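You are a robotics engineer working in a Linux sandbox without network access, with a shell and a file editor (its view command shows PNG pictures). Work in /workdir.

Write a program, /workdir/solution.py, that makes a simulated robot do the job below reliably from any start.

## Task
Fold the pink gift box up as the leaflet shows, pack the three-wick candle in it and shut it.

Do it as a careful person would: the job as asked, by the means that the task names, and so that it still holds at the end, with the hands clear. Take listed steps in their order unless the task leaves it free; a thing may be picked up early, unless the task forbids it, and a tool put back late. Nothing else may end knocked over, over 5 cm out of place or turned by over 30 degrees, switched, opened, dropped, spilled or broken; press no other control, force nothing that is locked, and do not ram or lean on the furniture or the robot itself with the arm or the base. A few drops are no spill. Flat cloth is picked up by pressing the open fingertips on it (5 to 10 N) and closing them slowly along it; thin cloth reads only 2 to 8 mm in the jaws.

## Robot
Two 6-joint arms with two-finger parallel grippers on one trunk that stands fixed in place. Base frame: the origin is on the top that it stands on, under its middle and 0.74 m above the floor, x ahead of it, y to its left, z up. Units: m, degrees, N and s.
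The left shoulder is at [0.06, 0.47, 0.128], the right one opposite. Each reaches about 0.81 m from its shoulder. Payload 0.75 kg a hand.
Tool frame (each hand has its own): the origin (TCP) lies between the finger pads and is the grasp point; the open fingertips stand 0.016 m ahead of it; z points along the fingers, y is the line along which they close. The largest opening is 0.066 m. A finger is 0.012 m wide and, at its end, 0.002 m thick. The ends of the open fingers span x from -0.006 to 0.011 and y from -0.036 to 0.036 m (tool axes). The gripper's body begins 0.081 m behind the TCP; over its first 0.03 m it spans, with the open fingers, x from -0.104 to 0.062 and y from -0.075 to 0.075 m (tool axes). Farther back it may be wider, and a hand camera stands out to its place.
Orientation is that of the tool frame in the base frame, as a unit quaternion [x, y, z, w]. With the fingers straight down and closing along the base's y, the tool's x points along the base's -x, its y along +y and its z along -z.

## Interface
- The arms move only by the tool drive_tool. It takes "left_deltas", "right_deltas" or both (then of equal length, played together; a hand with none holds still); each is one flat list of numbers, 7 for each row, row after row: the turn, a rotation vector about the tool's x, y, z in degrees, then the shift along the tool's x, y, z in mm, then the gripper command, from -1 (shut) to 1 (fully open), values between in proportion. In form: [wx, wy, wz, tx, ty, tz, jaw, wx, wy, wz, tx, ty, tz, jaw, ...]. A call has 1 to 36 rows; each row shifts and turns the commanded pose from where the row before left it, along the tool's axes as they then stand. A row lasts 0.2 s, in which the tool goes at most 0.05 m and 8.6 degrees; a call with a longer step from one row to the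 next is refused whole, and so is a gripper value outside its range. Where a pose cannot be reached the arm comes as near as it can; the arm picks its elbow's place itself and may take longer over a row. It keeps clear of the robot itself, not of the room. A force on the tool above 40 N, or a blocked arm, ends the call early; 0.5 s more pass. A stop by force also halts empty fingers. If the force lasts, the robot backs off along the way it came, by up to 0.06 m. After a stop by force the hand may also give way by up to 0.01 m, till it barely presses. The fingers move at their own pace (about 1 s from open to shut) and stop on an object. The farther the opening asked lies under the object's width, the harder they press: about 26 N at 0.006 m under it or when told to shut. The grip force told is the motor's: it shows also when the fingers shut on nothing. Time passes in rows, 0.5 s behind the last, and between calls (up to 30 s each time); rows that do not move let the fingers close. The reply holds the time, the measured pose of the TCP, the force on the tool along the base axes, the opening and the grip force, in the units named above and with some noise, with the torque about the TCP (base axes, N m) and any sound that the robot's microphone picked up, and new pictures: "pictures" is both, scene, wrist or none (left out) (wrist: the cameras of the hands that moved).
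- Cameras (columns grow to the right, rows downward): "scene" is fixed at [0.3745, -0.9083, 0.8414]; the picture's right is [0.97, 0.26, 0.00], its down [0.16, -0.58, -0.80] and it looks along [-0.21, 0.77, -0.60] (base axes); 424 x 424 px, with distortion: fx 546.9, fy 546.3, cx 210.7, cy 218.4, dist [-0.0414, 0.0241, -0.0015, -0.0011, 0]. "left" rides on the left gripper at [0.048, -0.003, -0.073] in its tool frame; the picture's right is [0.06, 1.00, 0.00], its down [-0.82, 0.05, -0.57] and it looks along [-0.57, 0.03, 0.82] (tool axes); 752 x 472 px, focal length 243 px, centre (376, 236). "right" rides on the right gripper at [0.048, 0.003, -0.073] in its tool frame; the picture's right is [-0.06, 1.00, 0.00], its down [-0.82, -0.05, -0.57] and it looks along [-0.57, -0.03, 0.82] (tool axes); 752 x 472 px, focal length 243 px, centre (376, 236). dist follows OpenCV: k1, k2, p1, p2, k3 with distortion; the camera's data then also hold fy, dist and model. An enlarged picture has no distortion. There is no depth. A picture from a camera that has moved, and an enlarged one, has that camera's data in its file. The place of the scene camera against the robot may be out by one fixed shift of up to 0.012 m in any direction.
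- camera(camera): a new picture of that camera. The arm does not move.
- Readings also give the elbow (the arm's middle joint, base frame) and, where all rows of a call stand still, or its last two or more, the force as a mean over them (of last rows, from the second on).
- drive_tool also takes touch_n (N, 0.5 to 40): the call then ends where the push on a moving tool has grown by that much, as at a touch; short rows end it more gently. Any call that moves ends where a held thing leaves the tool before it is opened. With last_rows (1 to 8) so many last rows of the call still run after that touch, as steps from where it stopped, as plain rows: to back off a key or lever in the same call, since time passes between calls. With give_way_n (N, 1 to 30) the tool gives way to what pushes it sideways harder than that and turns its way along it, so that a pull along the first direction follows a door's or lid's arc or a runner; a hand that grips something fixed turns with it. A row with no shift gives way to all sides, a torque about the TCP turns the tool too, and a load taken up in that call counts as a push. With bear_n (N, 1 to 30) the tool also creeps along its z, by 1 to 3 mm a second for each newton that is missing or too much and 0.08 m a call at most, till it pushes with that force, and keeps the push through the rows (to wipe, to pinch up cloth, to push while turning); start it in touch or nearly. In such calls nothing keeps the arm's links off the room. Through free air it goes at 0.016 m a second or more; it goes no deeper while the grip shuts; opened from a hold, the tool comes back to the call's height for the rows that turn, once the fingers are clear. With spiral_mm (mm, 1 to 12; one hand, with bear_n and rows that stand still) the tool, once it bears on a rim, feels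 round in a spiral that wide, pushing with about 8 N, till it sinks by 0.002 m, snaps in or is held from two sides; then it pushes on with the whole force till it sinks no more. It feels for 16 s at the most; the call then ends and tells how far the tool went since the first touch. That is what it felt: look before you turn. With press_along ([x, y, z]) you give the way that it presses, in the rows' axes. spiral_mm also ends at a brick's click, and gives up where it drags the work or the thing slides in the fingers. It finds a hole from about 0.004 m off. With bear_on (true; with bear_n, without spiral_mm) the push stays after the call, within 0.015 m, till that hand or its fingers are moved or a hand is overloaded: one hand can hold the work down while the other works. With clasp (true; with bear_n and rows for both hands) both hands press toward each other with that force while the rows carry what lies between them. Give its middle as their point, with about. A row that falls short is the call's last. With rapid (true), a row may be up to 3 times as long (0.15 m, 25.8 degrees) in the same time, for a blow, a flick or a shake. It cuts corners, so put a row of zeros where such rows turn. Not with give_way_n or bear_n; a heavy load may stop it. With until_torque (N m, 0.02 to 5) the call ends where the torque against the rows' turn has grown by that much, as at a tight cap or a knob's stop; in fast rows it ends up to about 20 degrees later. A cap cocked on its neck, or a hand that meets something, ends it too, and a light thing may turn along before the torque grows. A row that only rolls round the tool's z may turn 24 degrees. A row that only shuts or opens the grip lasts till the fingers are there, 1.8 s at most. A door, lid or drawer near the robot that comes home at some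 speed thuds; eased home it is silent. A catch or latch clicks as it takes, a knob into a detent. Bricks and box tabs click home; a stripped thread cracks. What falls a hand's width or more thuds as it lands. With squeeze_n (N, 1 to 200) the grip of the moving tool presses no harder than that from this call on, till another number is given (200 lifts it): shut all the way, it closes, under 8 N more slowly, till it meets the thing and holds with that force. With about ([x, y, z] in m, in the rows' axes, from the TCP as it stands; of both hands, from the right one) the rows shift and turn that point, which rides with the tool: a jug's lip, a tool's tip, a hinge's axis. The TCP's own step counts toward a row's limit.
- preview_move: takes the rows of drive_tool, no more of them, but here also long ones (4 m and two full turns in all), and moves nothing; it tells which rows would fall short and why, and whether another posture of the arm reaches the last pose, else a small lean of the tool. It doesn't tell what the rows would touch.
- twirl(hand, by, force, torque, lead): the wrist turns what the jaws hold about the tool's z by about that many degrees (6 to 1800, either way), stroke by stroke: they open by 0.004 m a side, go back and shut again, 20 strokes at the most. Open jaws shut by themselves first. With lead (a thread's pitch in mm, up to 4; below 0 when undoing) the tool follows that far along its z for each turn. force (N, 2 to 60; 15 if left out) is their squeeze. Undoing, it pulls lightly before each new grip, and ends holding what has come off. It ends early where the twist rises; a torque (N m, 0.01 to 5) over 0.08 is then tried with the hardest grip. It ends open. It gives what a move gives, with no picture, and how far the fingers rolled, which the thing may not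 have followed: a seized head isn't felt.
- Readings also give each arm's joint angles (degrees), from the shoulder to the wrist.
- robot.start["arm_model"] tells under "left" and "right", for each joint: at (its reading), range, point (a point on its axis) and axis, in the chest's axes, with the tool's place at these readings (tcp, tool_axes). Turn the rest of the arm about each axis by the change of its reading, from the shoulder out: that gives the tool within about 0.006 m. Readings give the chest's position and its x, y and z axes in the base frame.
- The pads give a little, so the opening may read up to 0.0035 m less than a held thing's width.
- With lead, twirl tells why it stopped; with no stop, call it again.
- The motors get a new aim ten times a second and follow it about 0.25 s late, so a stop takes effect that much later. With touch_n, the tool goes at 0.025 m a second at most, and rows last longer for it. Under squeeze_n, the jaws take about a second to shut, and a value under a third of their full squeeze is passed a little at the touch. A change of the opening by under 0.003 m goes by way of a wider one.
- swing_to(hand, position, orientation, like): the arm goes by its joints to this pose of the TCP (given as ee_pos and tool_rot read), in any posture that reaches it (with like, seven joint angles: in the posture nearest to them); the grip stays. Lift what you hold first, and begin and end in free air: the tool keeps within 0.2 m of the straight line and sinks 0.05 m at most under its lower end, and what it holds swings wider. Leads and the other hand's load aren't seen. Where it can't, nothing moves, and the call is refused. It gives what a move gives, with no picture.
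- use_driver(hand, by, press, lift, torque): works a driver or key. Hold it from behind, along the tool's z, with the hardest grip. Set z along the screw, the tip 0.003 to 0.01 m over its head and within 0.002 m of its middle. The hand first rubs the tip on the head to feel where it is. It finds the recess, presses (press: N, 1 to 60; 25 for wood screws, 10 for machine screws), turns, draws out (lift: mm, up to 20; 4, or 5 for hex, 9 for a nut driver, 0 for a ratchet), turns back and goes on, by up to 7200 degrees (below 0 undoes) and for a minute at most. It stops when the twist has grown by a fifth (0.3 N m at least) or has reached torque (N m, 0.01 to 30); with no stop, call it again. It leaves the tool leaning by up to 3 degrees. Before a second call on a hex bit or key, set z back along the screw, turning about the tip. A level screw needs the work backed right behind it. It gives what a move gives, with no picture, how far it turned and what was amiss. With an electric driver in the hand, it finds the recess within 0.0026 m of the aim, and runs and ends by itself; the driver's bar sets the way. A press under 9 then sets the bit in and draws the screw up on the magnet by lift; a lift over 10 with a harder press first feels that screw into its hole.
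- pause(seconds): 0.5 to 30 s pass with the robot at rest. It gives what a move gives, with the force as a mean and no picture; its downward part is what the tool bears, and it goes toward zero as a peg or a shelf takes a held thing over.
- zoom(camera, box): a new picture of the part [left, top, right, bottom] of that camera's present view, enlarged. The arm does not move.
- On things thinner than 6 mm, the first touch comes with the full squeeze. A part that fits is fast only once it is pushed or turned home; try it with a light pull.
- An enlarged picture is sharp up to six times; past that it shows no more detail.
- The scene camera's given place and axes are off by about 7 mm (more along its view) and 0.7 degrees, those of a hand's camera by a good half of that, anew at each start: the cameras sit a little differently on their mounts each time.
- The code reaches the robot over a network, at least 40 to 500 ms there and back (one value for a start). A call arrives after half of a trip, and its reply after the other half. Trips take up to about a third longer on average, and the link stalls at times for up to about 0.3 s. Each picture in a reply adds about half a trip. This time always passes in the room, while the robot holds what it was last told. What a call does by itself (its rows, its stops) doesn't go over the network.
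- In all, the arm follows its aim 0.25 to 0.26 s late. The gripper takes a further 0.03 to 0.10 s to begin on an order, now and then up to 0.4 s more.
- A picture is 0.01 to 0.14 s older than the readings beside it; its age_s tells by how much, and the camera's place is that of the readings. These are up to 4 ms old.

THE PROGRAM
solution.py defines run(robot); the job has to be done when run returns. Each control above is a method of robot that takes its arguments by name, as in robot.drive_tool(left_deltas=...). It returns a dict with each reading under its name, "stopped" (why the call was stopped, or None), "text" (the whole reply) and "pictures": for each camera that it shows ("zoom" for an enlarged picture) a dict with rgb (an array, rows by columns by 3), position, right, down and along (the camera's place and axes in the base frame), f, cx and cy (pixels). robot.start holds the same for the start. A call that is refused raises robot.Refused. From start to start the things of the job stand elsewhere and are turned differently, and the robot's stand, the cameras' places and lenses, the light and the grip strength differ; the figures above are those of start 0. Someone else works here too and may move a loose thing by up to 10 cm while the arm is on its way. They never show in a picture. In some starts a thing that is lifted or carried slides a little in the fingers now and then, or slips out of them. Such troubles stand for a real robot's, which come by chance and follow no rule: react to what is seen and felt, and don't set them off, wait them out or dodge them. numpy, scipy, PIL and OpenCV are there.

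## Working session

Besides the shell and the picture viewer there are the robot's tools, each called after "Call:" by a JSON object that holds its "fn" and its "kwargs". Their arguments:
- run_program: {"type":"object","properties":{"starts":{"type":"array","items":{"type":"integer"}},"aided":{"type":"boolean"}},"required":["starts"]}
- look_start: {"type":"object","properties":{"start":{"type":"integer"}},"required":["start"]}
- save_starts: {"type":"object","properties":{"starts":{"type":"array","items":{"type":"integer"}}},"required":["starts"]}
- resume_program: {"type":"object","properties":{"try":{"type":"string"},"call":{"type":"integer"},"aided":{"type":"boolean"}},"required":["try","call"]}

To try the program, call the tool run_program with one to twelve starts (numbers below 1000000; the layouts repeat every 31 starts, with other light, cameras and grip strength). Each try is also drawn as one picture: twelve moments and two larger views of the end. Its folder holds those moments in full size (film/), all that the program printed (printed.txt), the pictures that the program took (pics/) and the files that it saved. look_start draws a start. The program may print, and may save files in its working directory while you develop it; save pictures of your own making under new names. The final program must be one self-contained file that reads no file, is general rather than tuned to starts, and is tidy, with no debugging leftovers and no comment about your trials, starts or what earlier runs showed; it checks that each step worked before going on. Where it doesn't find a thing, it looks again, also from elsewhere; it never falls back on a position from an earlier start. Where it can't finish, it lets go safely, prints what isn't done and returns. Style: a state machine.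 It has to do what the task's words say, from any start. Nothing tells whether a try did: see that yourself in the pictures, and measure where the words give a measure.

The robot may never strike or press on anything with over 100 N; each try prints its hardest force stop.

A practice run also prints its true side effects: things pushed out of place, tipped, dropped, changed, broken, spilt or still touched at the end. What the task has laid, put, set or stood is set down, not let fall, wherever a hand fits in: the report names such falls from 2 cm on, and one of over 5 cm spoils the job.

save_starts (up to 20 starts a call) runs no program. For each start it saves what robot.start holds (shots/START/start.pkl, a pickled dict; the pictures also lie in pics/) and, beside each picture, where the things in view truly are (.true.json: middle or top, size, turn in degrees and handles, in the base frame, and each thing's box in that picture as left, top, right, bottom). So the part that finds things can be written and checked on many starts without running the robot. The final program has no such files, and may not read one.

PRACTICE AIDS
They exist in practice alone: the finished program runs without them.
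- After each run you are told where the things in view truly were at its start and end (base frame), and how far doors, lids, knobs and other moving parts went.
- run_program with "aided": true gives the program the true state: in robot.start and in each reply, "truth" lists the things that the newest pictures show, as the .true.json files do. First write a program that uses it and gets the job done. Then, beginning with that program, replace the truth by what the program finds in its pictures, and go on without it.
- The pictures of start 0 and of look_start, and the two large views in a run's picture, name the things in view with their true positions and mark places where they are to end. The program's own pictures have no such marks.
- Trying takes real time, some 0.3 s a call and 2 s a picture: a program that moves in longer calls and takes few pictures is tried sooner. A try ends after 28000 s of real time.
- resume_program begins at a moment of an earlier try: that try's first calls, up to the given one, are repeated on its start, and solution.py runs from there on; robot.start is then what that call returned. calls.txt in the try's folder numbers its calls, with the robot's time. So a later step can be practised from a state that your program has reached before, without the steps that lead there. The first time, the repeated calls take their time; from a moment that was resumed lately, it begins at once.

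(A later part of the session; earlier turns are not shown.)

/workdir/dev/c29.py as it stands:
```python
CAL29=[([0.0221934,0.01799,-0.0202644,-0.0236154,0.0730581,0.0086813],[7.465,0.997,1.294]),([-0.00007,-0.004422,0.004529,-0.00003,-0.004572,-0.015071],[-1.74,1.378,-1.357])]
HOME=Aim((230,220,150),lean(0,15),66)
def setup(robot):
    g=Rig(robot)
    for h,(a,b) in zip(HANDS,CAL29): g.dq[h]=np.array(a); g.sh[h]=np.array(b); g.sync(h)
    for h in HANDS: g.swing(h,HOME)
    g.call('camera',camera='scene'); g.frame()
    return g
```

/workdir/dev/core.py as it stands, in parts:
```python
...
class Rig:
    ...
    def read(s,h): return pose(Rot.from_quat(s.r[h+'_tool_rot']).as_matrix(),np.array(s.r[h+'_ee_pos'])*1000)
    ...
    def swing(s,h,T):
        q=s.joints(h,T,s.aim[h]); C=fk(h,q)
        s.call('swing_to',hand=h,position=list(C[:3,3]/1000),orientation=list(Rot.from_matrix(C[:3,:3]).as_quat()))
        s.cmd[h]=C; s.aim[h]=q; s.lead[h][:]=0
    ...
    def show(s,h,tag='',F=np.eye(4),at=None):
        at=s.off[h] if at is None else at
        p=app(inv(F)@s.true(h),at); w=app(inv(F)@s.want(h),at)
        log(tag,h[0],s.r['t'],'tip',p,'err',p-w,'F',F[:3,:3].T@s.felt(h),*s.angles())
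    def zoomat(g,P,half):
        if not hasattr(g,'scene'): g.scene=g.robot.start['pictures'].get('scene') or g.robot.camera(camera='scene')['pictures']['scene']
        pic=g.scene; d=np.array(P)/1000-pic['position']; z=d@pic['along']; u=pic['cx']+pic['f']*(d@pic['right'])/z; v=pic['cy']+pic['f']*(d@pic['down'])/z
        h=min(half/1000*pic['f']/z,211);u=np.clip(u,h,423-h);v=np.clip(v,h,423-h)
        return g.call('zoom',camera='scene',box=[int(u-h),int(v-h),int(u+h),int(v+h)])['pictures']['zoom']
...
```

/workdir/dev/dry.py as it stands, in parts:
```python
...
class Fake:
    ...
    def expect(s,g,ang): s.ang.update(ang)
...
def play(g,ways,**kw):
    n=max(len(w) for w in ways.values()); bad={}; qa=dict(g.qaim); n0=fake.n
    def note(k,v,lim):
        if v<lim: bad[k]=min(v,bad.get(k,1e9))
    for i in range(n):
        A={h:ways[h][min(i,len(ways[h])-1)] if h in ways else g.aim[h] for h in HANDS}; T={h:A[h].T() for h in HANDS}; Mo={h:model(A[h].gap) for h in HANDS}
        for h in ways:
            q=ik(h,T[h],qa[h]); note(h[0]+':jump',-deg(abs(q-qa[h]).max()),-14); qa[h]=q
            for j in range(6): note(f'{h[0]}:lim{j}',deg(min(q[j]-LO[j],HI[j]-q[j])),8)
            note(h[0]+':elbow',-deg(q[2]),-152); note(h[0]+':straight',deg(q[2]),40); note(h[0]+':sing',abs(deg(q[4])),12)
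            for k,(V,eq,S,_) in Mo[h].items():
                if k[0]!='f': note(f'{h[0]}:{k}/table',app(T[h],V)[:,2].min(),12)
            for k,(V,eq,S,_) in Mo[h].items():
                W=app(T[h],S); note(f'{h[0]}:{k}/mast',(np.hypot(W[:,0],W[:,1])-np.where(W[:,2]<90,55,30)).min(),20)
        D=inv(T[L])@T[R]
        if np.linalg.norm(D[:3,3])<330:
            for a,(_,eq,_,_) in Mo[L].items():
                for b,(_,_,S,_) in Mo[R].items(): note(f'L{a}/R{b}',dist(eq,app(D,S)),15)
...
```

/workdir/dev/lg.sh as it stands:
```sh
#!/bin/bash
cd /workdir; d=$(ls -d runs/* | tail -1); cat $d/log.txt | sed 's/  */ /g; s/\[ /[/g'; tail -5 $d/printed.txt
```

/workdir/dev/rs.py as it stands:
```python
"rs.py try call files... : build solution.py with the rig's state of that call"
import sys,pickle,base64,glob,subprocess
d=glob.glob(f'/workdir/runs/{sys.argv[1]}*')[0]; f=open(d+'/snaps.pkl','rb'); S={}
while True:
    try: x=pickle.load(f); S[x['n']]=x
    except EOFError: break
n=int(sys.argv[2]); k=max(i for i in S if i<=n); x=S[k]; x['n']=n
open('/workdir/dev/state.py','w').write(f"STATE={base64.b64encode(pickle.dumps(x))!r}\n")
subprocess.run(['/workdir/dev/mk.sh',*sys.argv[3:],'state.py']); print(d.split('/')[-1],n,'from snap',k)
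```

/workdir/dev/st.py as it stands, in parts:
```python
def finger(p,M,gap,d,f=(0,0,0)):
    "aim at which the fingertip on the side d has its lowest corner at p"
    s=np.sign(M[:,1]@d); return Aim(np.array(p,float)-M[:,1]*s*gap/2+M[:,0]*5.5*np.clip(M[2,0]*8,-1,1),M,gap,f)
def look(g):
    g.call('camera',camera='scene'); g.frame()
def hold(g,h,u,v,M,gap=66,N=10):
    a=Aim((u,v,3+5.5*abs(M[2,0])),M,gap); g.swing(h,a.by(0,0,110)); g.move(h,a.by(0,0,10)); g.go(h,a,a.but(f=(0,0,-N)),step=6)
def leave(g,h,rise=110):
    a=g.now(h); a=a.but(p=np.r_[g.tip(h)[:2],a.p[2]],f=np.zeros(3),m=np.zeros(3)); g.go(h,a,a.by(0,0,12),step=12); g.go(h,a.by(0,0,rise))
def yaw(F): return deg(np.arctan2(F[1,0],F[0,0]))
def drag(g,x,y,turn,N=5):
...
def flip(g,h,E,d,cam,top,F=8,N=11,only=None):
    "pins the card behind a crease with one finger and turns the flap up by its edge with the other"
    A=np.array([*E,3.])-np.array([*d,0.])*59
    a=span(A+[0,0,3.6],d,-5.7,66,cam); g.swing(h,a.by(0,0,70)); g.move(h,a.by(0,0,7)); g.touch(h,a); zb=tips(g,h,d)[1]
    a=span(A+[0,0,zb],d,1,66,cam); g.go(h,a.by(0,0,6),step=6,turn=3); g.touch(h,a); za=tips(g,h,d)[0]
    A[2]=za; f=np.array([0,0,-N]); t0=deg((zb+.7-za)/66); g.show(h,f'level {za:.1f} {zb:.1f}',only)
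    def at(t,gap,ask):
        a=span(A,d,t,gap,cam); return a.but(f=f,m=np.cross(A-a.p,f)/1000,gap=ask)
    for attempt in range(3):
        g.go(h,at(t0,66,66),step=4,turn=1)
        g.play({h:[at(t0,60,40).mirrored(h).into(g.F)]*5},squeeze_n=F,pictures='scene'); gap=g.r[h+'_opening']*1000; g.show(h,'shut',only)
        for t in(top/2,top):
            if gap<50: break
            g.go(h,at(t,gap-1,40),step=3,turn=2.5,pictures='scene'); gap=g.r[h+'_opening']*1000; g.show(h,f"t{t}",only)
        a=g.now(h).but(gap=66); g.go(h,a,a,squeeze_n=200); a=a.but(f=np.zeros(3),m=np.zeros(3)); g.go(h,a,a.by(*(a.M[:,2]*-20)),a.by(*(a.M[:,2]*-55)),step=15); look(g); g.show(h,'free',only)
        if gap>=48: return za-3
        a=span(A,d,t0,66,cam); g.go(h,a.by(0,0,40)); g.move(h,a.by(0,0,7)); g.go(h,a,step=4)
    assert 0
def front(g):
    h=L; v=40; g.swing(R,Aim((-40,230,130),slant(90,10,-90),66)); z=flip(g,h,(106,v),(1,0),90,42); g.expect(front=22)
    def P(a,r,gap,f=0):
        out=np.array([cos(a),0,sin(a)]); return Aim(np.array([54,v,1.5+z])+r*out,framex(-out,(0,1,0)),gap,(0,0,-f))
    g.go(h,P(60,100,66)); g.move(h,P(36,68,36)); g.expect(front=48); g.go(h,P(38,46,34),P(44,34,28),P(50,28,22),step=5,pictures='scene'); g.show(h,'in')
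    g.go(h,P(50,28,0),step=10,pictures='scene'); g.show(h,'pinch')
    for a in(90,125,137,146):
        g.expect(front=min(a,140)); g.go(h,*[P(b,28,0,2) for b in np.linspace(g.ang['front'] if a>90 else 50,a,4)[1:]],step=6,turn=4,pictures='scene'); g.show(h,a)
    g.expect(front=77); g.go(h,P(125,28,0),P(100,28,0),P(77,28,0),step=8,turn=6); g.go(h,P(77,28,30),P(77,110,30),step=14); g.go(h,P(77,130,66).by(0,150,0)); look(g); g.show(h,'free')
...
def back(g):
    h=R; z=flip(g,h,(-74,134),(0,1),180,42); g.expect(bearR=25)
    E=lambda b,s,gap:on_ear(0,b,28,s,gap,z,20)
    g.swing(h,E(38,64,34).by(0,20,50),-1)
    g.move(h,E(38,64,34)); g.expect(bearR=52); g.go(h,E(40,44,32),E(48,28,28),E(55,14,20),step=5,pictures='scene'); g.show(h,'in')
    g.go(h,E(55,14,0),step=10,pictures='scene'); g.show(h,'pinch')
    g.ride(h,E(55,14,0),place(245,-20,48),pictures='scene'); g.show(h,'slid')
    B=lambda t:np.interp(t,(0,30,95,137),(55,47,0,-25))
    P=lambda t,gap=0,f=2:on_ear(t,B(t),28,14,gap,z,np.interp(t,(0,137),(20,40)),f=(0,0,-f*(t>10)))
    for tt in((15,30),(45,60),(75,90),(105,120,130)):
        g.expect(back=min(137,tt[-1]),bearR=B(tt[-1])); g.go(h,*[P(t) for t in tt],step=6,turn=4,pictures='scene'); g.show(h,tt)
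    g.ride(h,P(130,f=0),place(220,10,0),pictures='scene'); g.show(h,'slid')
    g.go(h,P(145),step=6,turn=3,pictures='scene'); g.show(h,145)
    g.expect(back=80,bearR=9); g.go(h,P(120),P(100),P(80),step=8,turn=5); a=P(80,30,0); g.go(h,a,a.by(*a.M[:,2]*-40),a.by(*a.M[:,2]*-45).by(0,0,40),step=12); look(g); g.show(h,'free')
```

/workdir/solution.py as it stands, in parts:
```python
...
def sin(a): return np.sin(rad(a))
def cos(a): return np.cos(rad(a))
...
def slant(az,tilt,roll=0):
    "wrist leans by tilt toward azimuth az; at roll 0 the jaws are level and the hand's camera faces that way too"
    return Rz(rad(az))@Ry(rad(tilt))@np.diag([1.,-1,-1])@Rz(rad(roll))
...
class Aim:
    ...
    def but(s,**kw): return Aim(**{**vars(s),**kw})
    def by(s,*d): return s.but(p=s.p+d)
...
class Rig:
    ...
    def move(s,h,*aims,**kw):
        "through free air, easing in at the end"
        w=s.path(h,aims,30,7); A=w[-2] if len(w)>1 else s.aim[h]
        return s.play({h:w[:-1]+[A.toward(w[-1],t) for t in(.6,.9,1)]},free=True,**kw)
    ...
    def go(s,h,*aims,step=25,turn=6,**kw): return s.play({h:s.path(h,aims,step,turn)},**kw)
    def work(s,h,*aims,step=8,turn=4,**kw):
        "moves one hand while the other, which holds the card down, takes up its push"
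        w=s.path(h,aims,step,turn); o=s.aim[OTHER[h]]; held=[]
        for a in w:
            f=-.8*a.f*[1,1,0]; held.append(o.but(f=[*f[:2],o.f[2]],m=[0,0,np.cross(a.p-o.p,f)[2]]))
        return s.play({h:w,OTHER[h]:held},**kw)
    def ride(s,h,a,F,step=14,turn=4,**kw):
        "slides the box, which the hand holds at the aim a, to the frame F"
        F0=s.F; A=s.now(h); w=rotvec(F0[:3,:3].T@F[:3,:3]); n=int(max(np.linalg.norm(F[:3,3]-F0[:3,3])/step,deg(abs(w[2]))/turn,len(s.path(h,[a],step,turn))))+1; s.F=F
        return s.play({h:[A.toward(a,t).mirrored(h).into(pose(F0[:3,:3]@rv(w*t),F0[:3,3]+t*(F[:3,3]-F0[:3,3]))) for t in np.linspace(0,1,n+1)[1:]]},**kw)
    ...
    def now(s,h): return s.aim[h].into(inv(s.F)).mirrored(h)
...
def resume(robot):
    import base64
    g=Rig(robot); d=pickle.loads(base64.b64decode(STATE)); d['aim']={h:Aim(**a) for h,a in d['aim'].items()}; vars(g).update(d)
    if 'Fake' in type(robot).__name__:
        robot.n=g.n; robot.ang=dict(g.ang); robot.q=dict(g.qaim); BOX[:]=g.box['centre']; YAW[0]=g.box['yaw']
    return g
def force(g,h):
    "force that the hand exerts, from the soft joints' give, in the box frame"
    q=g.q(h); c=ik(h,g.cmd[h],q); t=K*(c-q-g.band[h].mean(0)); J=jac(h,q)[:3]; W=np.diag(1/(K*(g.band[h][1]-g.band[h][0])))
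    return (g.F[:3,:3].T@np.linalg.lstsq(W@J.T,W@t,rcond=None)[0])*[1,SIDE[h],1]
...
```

Call:
{"fn": "resume_program", "kwargs": {"try": "032_start29", "call": 11, "aided": true}}

```text
start 29: the program ran to its end; ended at 190 s after 73 calls; force stops 1, the hardest at 40 N; side effects: none; picture: runs/042_start29/film.png
truly, at the start (base frame, m): pink gift box middle [0.222, -0.014, 0.002], turned 89.0 degrees; three-wick candle middle [0.108, 0.269, 0.017], turned 28.0 degrees; pink gift box inside top [0.218, -0.014, 0.003], turned 89.0 degrees; pink gift box left front ear middle [0.3, -0.123, 0.002], turned to -0.0 degrees (shut 90.0, open 0.0); pink gift box front wall middle [0.302, -0.014, 0.002], turned to 0.0 degrees (shut 90.0, open 0.0); pink gift box left outer wall middle [0.22, -0.129, 0.002], turned to -0.0 degrees (shut 90.0, open 0.0); pink gift box left wall top middle [0.22, -0.158, 0.002], turned to 0.0 degrees (shut 90.0, open 0.0); pink gift box right front ear middle [0.302, 0.094, 0.002], turned to -0.0 degrees (shut 90.0, open 0.0); pink gift box left inner wall middle [0.22, -0.188, 0.002], turned to 0.0 degrees (shut 90.0, open 0.0); pink gift box left back ear middle [0.141, -0.121, 0.002], turned to 0.0 degrees (shut 90.0, open 0.0); pink gift box right outer wall middle [0.223, 0.101, 0.002], turned to -0.0 degrees (shut 90.0, open 0.0); pink gift box back wall middle [0.141, -0.013, 0.002], turned to -0.0 degrees (shut 90.0, open 0.0); pink gift box right inner wall middle [0.223, 0.161, 0.002], turned to 0.0 degrees (shut 90.0, open 0.0); pink gift box right wall top middle [0.223, 0.131, 0.002], turned to 0.0 degrees (shut 90.0, open 0.0); pink gift box right back ear middle [0.143, 0.096, 0.002], turned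 to 0.0 degrees (shut 90.0, open 0.0); pink gift box left lid wing middle [0.06, -0.108, 0.002], turned to 0.0 degrees (shut 90.0, open 0.0)
truly, at the end (base frame, m): pink gift box middle [0.205, 0.038, 0.002], turned 98.0 degrees; three-wick candle middle [0.108, 0.269, 0.017], turned 28.0 degrees; pink gift box inside top [0.201, 0.038, 0.003], turned 98.0 degrees; pink gift box left lid wing middle [0.139, -0.068, 0.105], turned to 0.3 degrees (shut 90.0, open 0.0); pink gift box right lid wing middle [0.112, 0.123, 0.105], turned to 0.4 degrees (shut 90.0, open 0.0); pink gift box left back ear middle [0.161, -0.077, 0.026], turned to 3.0 degrees (shut 90.0, open 0.0); pink gift box left inner wall middle [0.229, -0.134, 0.004], turned to 1.2 degrees (shut 90.0, open 0.0); pink gift box left wall top middle [0.225, -0.105, 0.002], turned to 1.0 degrees (shut 90.0, open 0.0); pink gift box right back ear middle [0.13, 0.137, 0.026], turned to -1.1 degrees (shut 90.0, open 0.0); pink gift box left outer wall middle [0.221, -0.076, 0.002], turned to 0.7 degrees (shut 90.0, open 0.0); pink gift box right wall top middle [0.185, 0.182, 0.002], turned to 0.2 degrees (shut 90.0, open 0.0); pink gift box right inner wall middle [0.181, 0.211, 0.002], turned to -0.0 degrees (shut 90.0, open 0.0); pink gift box right outer wall middle [0.189, 0.152, 0.002], turned to -0.0 degrees (shut 90.0, open 0.0); pink gift box left front ear middle [0.28, -0.061, 0.026], turned to -1.2 degrees (shut 90.0, open 0.0); pink gift box lid middle [0.126, 0.027, 0.104], turned to 0.3 degrees (shut 90.0, open 0.0); pink gift box tuck flap middle [0.108, 0.025, 0.177], turned to 0.0 degrees (shut 90.0, open 0.0)
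truly, parts that move: pink gift box left front ear turns from 90 (shut) to 0 (open) degrees: -0 at the start, -5.4 to 0.1 on the way, -1.2 at the end; pink gift box front wall turns from 90 (shut) to 0 (open) degrees: 0 at the start, 0 to 140.5 on the way, 74.2 at the end; pink gift box left outer wall turns from 90 (shut) to 0 (open) degrees: -0 at the start, -0 to 2.7 on the way, 0.7 at the end; pink gift box left wall top turns from 90 (shut) to 0 (open) degrees: 0 at the start, 0 to 7.6 on the way, 1 at the end; pink gift box right front ear turns from 90 (shut) to 0 (open) degrees: -0 at the start, -5.4 to 0.1 on the way, -1.1 at the end; pink gift box left inner wall turns from 90 (shut) to 0 (open) degrees: 0 at the start, -0.1 to 1.2 on the way, 1.2 at the end; pink gift box left back ear turns from 90 (shut) to 0 (open) degrees: 0 at the start, -18.6 to 47.7 on the way, 3 at the end; pink gift box right outer wall turns from 90 (shut) to 0 (open) degrees: -0 at the start, -0 to 1.1 on the way, -0 at the end
```

```bash
cd /workdir/dev; ./lg.sh | sed 's/fearL-. fearR-. front7.//'
```

```text
#19 level -0.1 -2.4 l [80 43 1] e [0.2 2.8 -0.5] g64 |0,0,2 y0 t0
#21 shut l [78 43 -1] e [0.8 2.7 -0.1] g60 |1,-1,2 y0 t0
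#22 t21.0 l [68 47 7] e [-6.8 6.5 -3.7] g41 |1,1,2 y2 t0
#25 free l [60 39 56] e [1.1 0.9 -6. ] g66 |0,0,2 y0 t0
#30 shut l [79 41 -1] e [1.6 1.3 0.1] g59 |0,0,2 y0 t0
#31 t21.0 l [75 44 10] e [0.7 4.4 -0.6] g58 outerL1 front24 |-1,2,2 y1 t0
#32 t42 l [62 48 14] e [-5.5 8. -5.1] g42 outerL1 front13 |-1,5,2 y1 t0
#35 free l [37 39 57] e [-0.2 -0.2 -2.5] g66 front13 |0,0,2 y0 t0
#40 shut l [78 42 -1] e [0.6 1.7 0.1] g58 front13 |1,1,2 y0 t0
#41 t21.0 l [75 43 9] e [1.4 3.2 -0.8] g55 front37 |1,1,2 y0 t0
#42 t42 l [68 45 17] e [0.8 5.3 -1.2] g52 front58 |-1,2,2 y1 t0
STOPPED stopped in row 3 (left hand): the force on the tool passed its limit at 40 N (the readings
#45 free l [37 38 65] e [-1.6 -1. 6.1] g66 front27 |0,0,2 y0 t0
#48 in l [71 37 23] e [-0.9 -2.8 2.8] g22 front27 |-16,-2,2 y0 t1
#49 pinch l [70 35 26] e [-1.8 -5.3 5.9] g5 front31 back1 |-23,-4,4 y0 t2
#50 90 l [52 35 38] e [-2.2 -4.8 12. ] g5 front67 |-21,-3,2 y0 t0
#51 125 l [27 36 41] e [-11.1 -4.3 20. ] g5 front100 |-22,-4,2 y0 t0
#52 137 l [26 38 28] e [-7.4 -2.4 10.5] g2 front135 |3,-3,2 y2 t0
#53 146 l [24 38 25] e [-6.6 -1.8 11. ] g2 fearL-5 fearR-5 front140 |3,-3,2 y2 t0
#57 free l [86 194 130] e [-1.3 -0.6 5.3] g66  |0,0,2 y0 t0
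#63 level 1.5 -1.0 r [-76 109 2] e [-2.5 0.8 -0.4] g64  |0,0,2 y0 t0
#65 shut r [-76 106 1] e [-2.3 0.7 -0.1] g57  |1,-1,2 y0 t0
#66 t21.0 r [-78 103 11] e [-4.2 1.4 -0.7] g56  bearR25 |1,-1,2 y-1 t0
#67 t42 r [-79 95 19] e [-5.1 0.1 -0.7] g53  bearR48 |1,-1,2 y-2 t0
#70 free r [-82 67 56] e [-5.2 0.5 -4.3] g66  bearR20 |0,-0,2 y0 t0
#73 in r [-79 94 13] e [2.9 1. 2. ] g20  bearR24 |7,17,2 y-1 t0
#74 pinch r [-76 92 21] e [5.9 -1.3 9.1] g6  bearR38 |5,22,2 y1 t0
#75 slid r [-79 87 21] e [2.8 -5.7 9.4] g5  bearR38 |-1,28,2 y3 t0
#76 (15, 30) r [-71 93 28] e [2.6 -1.2 4.8] g5  bearR34 back19 |-5,26,2 y5 t0
#77 (45, 60) r [-62 98 29] e [0.4 -0. 1.8] g4  bearR18 back49 |7,18,2 y-2 t0
#78 (75, 90) r [-52 101 29] e [0.9 2.3 1.4] g2  bearR7 back87 |4,15,2 y-2 t0
#79 (105, 120, 130) r [-41 101 27] e [-1.1 2.7 2.9] g2  bearR-15 back131 |6,16,2 y-2 t0
#80 slid r [-37 98 28] e [2.9 -0.3 3.1] g2  bearR-16 back128 |16,18,2 y-3 t0
#81 145 r [-32 96 26] e [2.3 -1.3 5.5] g2  bearL-7 bearR-19 back141 |16,20,2 y-3 t0
#84 free r [-59 157 94] e [1.3 -0.8 1.5] g30  bearL-1 topR1 innerR1 bearR3 back82 |0,-0,2 y0 t0
```

```bash
cd /workdir/dev
python3 - <<'E'
s=open('st.py').read()
s=s.replace("""a=g.now(h).but(gap=66); g.go(h,a,a,squeeze_n=200); a=a.but(f=np.zeros(3),m=np.zeros(3)); g.go(h,a,a.by(*(a.M[:,2]*-20)),a.by(*(a.M[:,2]*-55)),step=15);""",
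"""a=g.now(h).but(f=np.zeros(3),m=np.zeros(3)); g.go(h,a,a.by(0,0,4).but(gap=66),a.by(0,0,8).but(gap=66),step=20,squeeze_n=200); a=g.now(h); g.go(h,a.by(*(a.M[:,2]*-50)),step=15);""")
s=s.replace("range(3):\n        g.go(h,at(t0","range(6):\n        g.go(h,at(t0").replace("zb+.7-za","zb+.2-za")
s=s.replace("    g.go(h,P(60,100,66)); g.move(h,P(36,68,36));","    g.go(h,P(50,110,66)); hold(g,R,-30,10,slant(150,25,180),N=7); look(g); g.move(h,P(36,68,36));")
s=s.replace("g.go(h,P(50,28,0),step=10,pictures='scene'); g.show(h,'pinch')","g.go(h,P(50,28,0),step=10,pictures='scene'); g.show(h,'pinch'); leave(g,R,60,(-20,200,50))")
s=s.replace("def leave(g,h,rise=110):","def leave(g,h,rise=110,*away):").replace("g.go(h,a.by(0,0,rise))\n","g.go(h,a.by(0,0,rise),*[a.by(0,0,rise).by(*d) for d in away])\n")
s=s.replace("    g.move(h,E(38,64,34)); g.expect","    hold(g,L,0,-10,slant(90,15,-90),N=7); look(g); g.move(h,E(38,64,34)); g.expect")
s=s.replace("g.go(h,E(55,14,0),step=10,pictures='scene'); g.show(h,'pinch')","g.go(h,E(55,14,0),step=10,pictures='scene'); g.show(h,'pinch'); leave(g,L,70,(110,200,40))")
s+='''def ear(g,h,k):
    name='fb'[k<0]+'ear'+TAG[h]; w=g.ang['front' if k>0 else 'back']; up=np.array([k*cos(w),0,sin(w)]); n=np.array([-k*sin(w),0,cos(w)]); y=np.array([0,1.,0])
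    def P(b,f=0,s=34,c=5):
        m=y*sin(b)-n*cos(b); az=np.interp(b,(0,150),(80,112) if k>0 else (96,65))
        return Aim(np.array([54*k,85,1.5])+20*up+s*(y*cos(b)+n*sin(b))+c*m,slant(az,np.interp(b,(30,150),(36,28)),180),0,-f*m*[1,1,0])
    g.go(h,P(0,s=85,c=16).by(0,0,45)); g.move(h,P(0,s=38,c=16))
    for bb in((0,30,60,90),(115,135,150)):
        g.expect(**{name:bb[-1]}); g.work(h,*[P(b,.7) for b in bb],step=9,pictures='scene'); g.show(h,f'{bb} {force(g,h)}','ear')
    g.expect(**{name:85}); g.work(h,P(120),P(90),P(80,c=22),step=14); g.go(h,P(80,c=60).by(0,0,50),pictures='scene'); g.show(h,'free','ear')
def ears(g,h):
    g.swing(h,Aim((40,190,90),slant(85,36,180),0)); hold(g,OTHER[h],5,10,slant(90,20,-90),N=8); look(g)
    ear(g,h,1); ear(g,h,-1); leave(g,OTHER[h],80,(20,150,30))
def side(g,h):
    t=TAG[h]; only='outer top inner'; z=flip(g,h,(8,198),(0,1),180,42,only=only); g.expect(**{'top'+t:8,'inner'+t:16})
    def P(o,c,r=36,gap=None,f=0):
        a=o+c; v=88.3+53*cos(o)+6.8*cos(o+c/2)+r*cos(a)+2*sin(a); w=z+1.5+53*sin(o)+6.8*sin(o+c/2)+r*sin(a)-2*cos(a)
        gap=np.interp(a,(75,165),(0,60)) if gap is None else gap
        return finger((8,v,w),slant(90,np.interp(a,(60,120,180),(40,25,0)),-90),gap,(0,-1,0),(0,-f*sin(a),f*cos(a)))
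    g.swing(h,P(0,4,70).by(0,0,80)); hold(g,OTHER[h],5,25,slant(90,25,-90),N=8); look(g)
    g.move(h,P(0,4,66)); g.go(h,P(0,5,42),step=6,pictures='scene'); g.show(h,'under',only)
    for oc in(((12,25),(30,35)),((50,48),(70,60)),((85,75),),((90,95),),((90,115),)):
        o,c=oc[-1]; g.expect(**{'outer'+t:o,'top'+t:c/2,'inner'+t:c/2}); g.work(h,*[P(o,c,f=.8) for o,c in oc],step=6,pictures='scene'); g.show(h,oc,only)
    g.zoomat((0,88*SIDE[h],40),110)
    for c,gap in((135,48),(155,32),(170,20),(180,0)):
        g.expect(**{'top'+t:c/2,'inner'+t:c/2}); a=P(90,c,gap=max(gap,12)); g.go(h,a.but(gap=gap),step=5,pictures='scene'); g.show(h,c,only)
    g.zoomat((0,88*SIDE[h],40),110)
    a=g.now(h).but(gap=40); g.go(h,a,a.by(0,0,90),step=14,pictures='scene'); g.show(h,'free',only); leave(g,OTHER[h],80,(20,150,30))
'''
open('st.py','w').write(s)
E
cat > e13.py <<'E'
def run(robot):
    g=resume(robot); look(g); g.expect(**g.ang)
    ears(g,L); ears(g,R); g.swing(R,Aim((40,220,130),slant(90,20,-90),66)); side(g,L)
E
python3 rs.py 042 84 mot.py geo.py c29.py st.py e13.py; python3 dry.py q
```

```text
042_start29 84 from snap 83
  swing left [ -38.  -26.  149.  -43.   36. -100.]
  swing right [68. 22. 82. 11. 60. 57.]
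#89 line 218 hold r:shank/base=-1
#91 line 290 ear r:shank/base=-1
#92 line 290 ear l:shank/fearL=-1 r:shank/base=-1
#93 line 292 ear l:jump=-20 r:shank/base=-1
#94 line 292 ear l:lim5=-5 l:jump=-353 Lcam/Rrail=12 l:rail/wingL=7 r:shank/base=-1
#95 line 293 ear l:lim5=-1 l:jump=-350 r:shank/base=-1
#96 line 293 ear r:shank/base=-1
#97 line 290 ear l:elbow=-156 l:jump=-338 l:lim5=-3 r:shank/base=-1
#98 line 290 ear l:elbow=-155 l:sing=4 l:jump=-23 l:cam/wingL=4 r:shank/base=-1
#99 line 292 ear l:sing=2 l:jump=-45 r:shank/base=-1
#100 line 292 ear l:shank/bearL=1 l:rail/wingL=-12 r:shank/base=-1
#101 line 293 ear r:shank/base=-1
#102 line 293 ear r:shank/base=-1
  swing right [ 39.   0. 123.  45.  49.  89.]
  swing left [-70.   5. 105.  -4.  46. -74.]
#107 line 218 hold l:shank/fearL=0
#108 line 218 hold l:shank/base=-2 l:shank/fearL=-3 l:shank/bearL=-1
#110 line 290 ear l:shank/base=-2 l:shank/fearL=-3 l:shank/bearL=-1
#111 line 290 ear l:shank/base=-2 l:shank/fearL=-3 l:shank/bearL=-1 r:shank/fearR=-1
#112 line 292 ear l:shank/base=-2 l:shank/fearL=-3 l:shank/bearL=-1
#113 line 292 ear l:shank/base=-2 l:shank/fearL=-3 l:shank/bearL=-1 r:rail/wingR=8
#114 line 293 ear l:shank/base=-2 l:shank/fearL=-3 l:shank/bearL=-1
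#115 line 293 ear l:shank/base=-2 l:shank/fearL=-3 l:shank/bearL=-1
#116 line 290 ear l:shank/base=-2 l:shank/fearL=-3 l:shank/bearL=-1
#117 line 290 ear l:shank/base=-2 l:shank/fearL=-3 l:shank/bearL=-1 r:cam/wingR=4
#118 line 292 ear l:shank/base=-2 l:shank/fearL=-3 l:shank/bearL=-1
#119 line 292 ear l:shank/base=-2 l:shank/fearL=-3 l:shank/bearL=-1 r:shank/bearR=1 r:rail/wingR=-12
#120 line 293 ear l:shank/base=-2 l:shank/fearL=-3 l:shank/bearL=-1
#121 line 293 ear l:shank/base=-2 l:shank/fearL=-3 l:shank/bearL=-1
#122 line 220 leave l:shank/fearL=1
  swing right [ 44.  -4. 113.  19.  61.  29.]
  swing left [-64. -11. 130.  -1.  51. -70.]
#133 line 253 flip l:shank/fearL=-12 l:shank/bearL=-5
#134 line 254 flip l:shank/fearL=-11 l:shank/bearL=-4
  swing left [-39. -37. 159. -46.  33. -13.]
  swing right [66. 17. 91. 16. 53. 52.]
#139 line 218 hold r:shank/fearR=-10 r:shank/bearR=-6
#140 line 218 hold r:shank/base=-3 r:shank/fearR=-11 r:shank/bearR=-7
#142 line 304 side l:elbow=-164 r:shank/base=-3 r:shank/fearR=-11 r:shank/bearR=-7
#143 line 304 side l:elbow=-164 l:shank/innerL=-1 r:shank/base=-3 r:shank/fearR=-11 r:shank/bearR=-7
#144 line 306 side l:elbow=-160 l:shank/innerL=-3 r:shank/base=-3 r:shank/fearR=-11 r:shank/bearR=-7
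#145 line 306 side r:shank/base=-3 r:shank/fearR=-11 r:shank/bearR=-7
#146 line 306 side r:shank/base=-3 r:shank/fearR=-11 r:shank/bearR=-7
#147 line 306 side Lrail/Rrail=8 r:shank/base=-3 r:shank/fearR=-11 r:shank/bearR=-7
#148 line 306 side Lrail/Rrail=6 r:shank/base=-3 r:shank/fearR=-11 r:shank/bearR=-7
#150 line 309 side Lrail/Rrail=2 Lrail/Rf+=14 r:shank/base=-3 r:shank/fearR=-11 r:shank/bearR=-7
#151 line 309 side Lrail/Rrail=0 Lrail/Rf+=12 r:shank/base=-3 r:shank/fearR=-11 r:shank/bearR=-7
#152 line 309 side Lrail/Rrail=1 Lrail/Rf+=12 r:shank/base=-3 r:shank/fearR=-11 r:shank/bearR=-7
#153 line 309 side Lrail/Rrail=3 Lrail/Rf+=13 l:shank/fearL=-4 l:shank/outerL=-3 l:shank/topL=-3 l:shank/innerL=-4 r:shank/base=-3 r:shank/fearR=-11 r:shank/bearR=-7
#155 line 311 side Lrail/Rrail=5 Lrail/Rf+=13 r:shank/base=-3 r:shank/fearR=-11 r:shank/bearR=-7
#156 line 220 leave r:shank/fearR=-11 r:shank/bearR=-5
#157 line 220 leave Lrail/Rrail=5
calls 157 time 140
```

```bash
cd /workdir; ls dev; ls runs | tail -5
```

```text
c29.py
cal.pkl
core.py
dry.py
e1.py
e10.py
e11.py
e12.py
e13.py
e14.py
e15.py
e2.py
e3.py
e4.py
e5.py
e6.py
e7.py
e8.py
e9.py
fo.py
geo.py
lg.sh
lib0.py
mk.sh
mont.py
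mot.py
qc.py
rect.py
rs.py
srch.py
st.py
state.py
t.py
v0.py
038_start29
039_start29
040_start29
041_start29
042_start29
```

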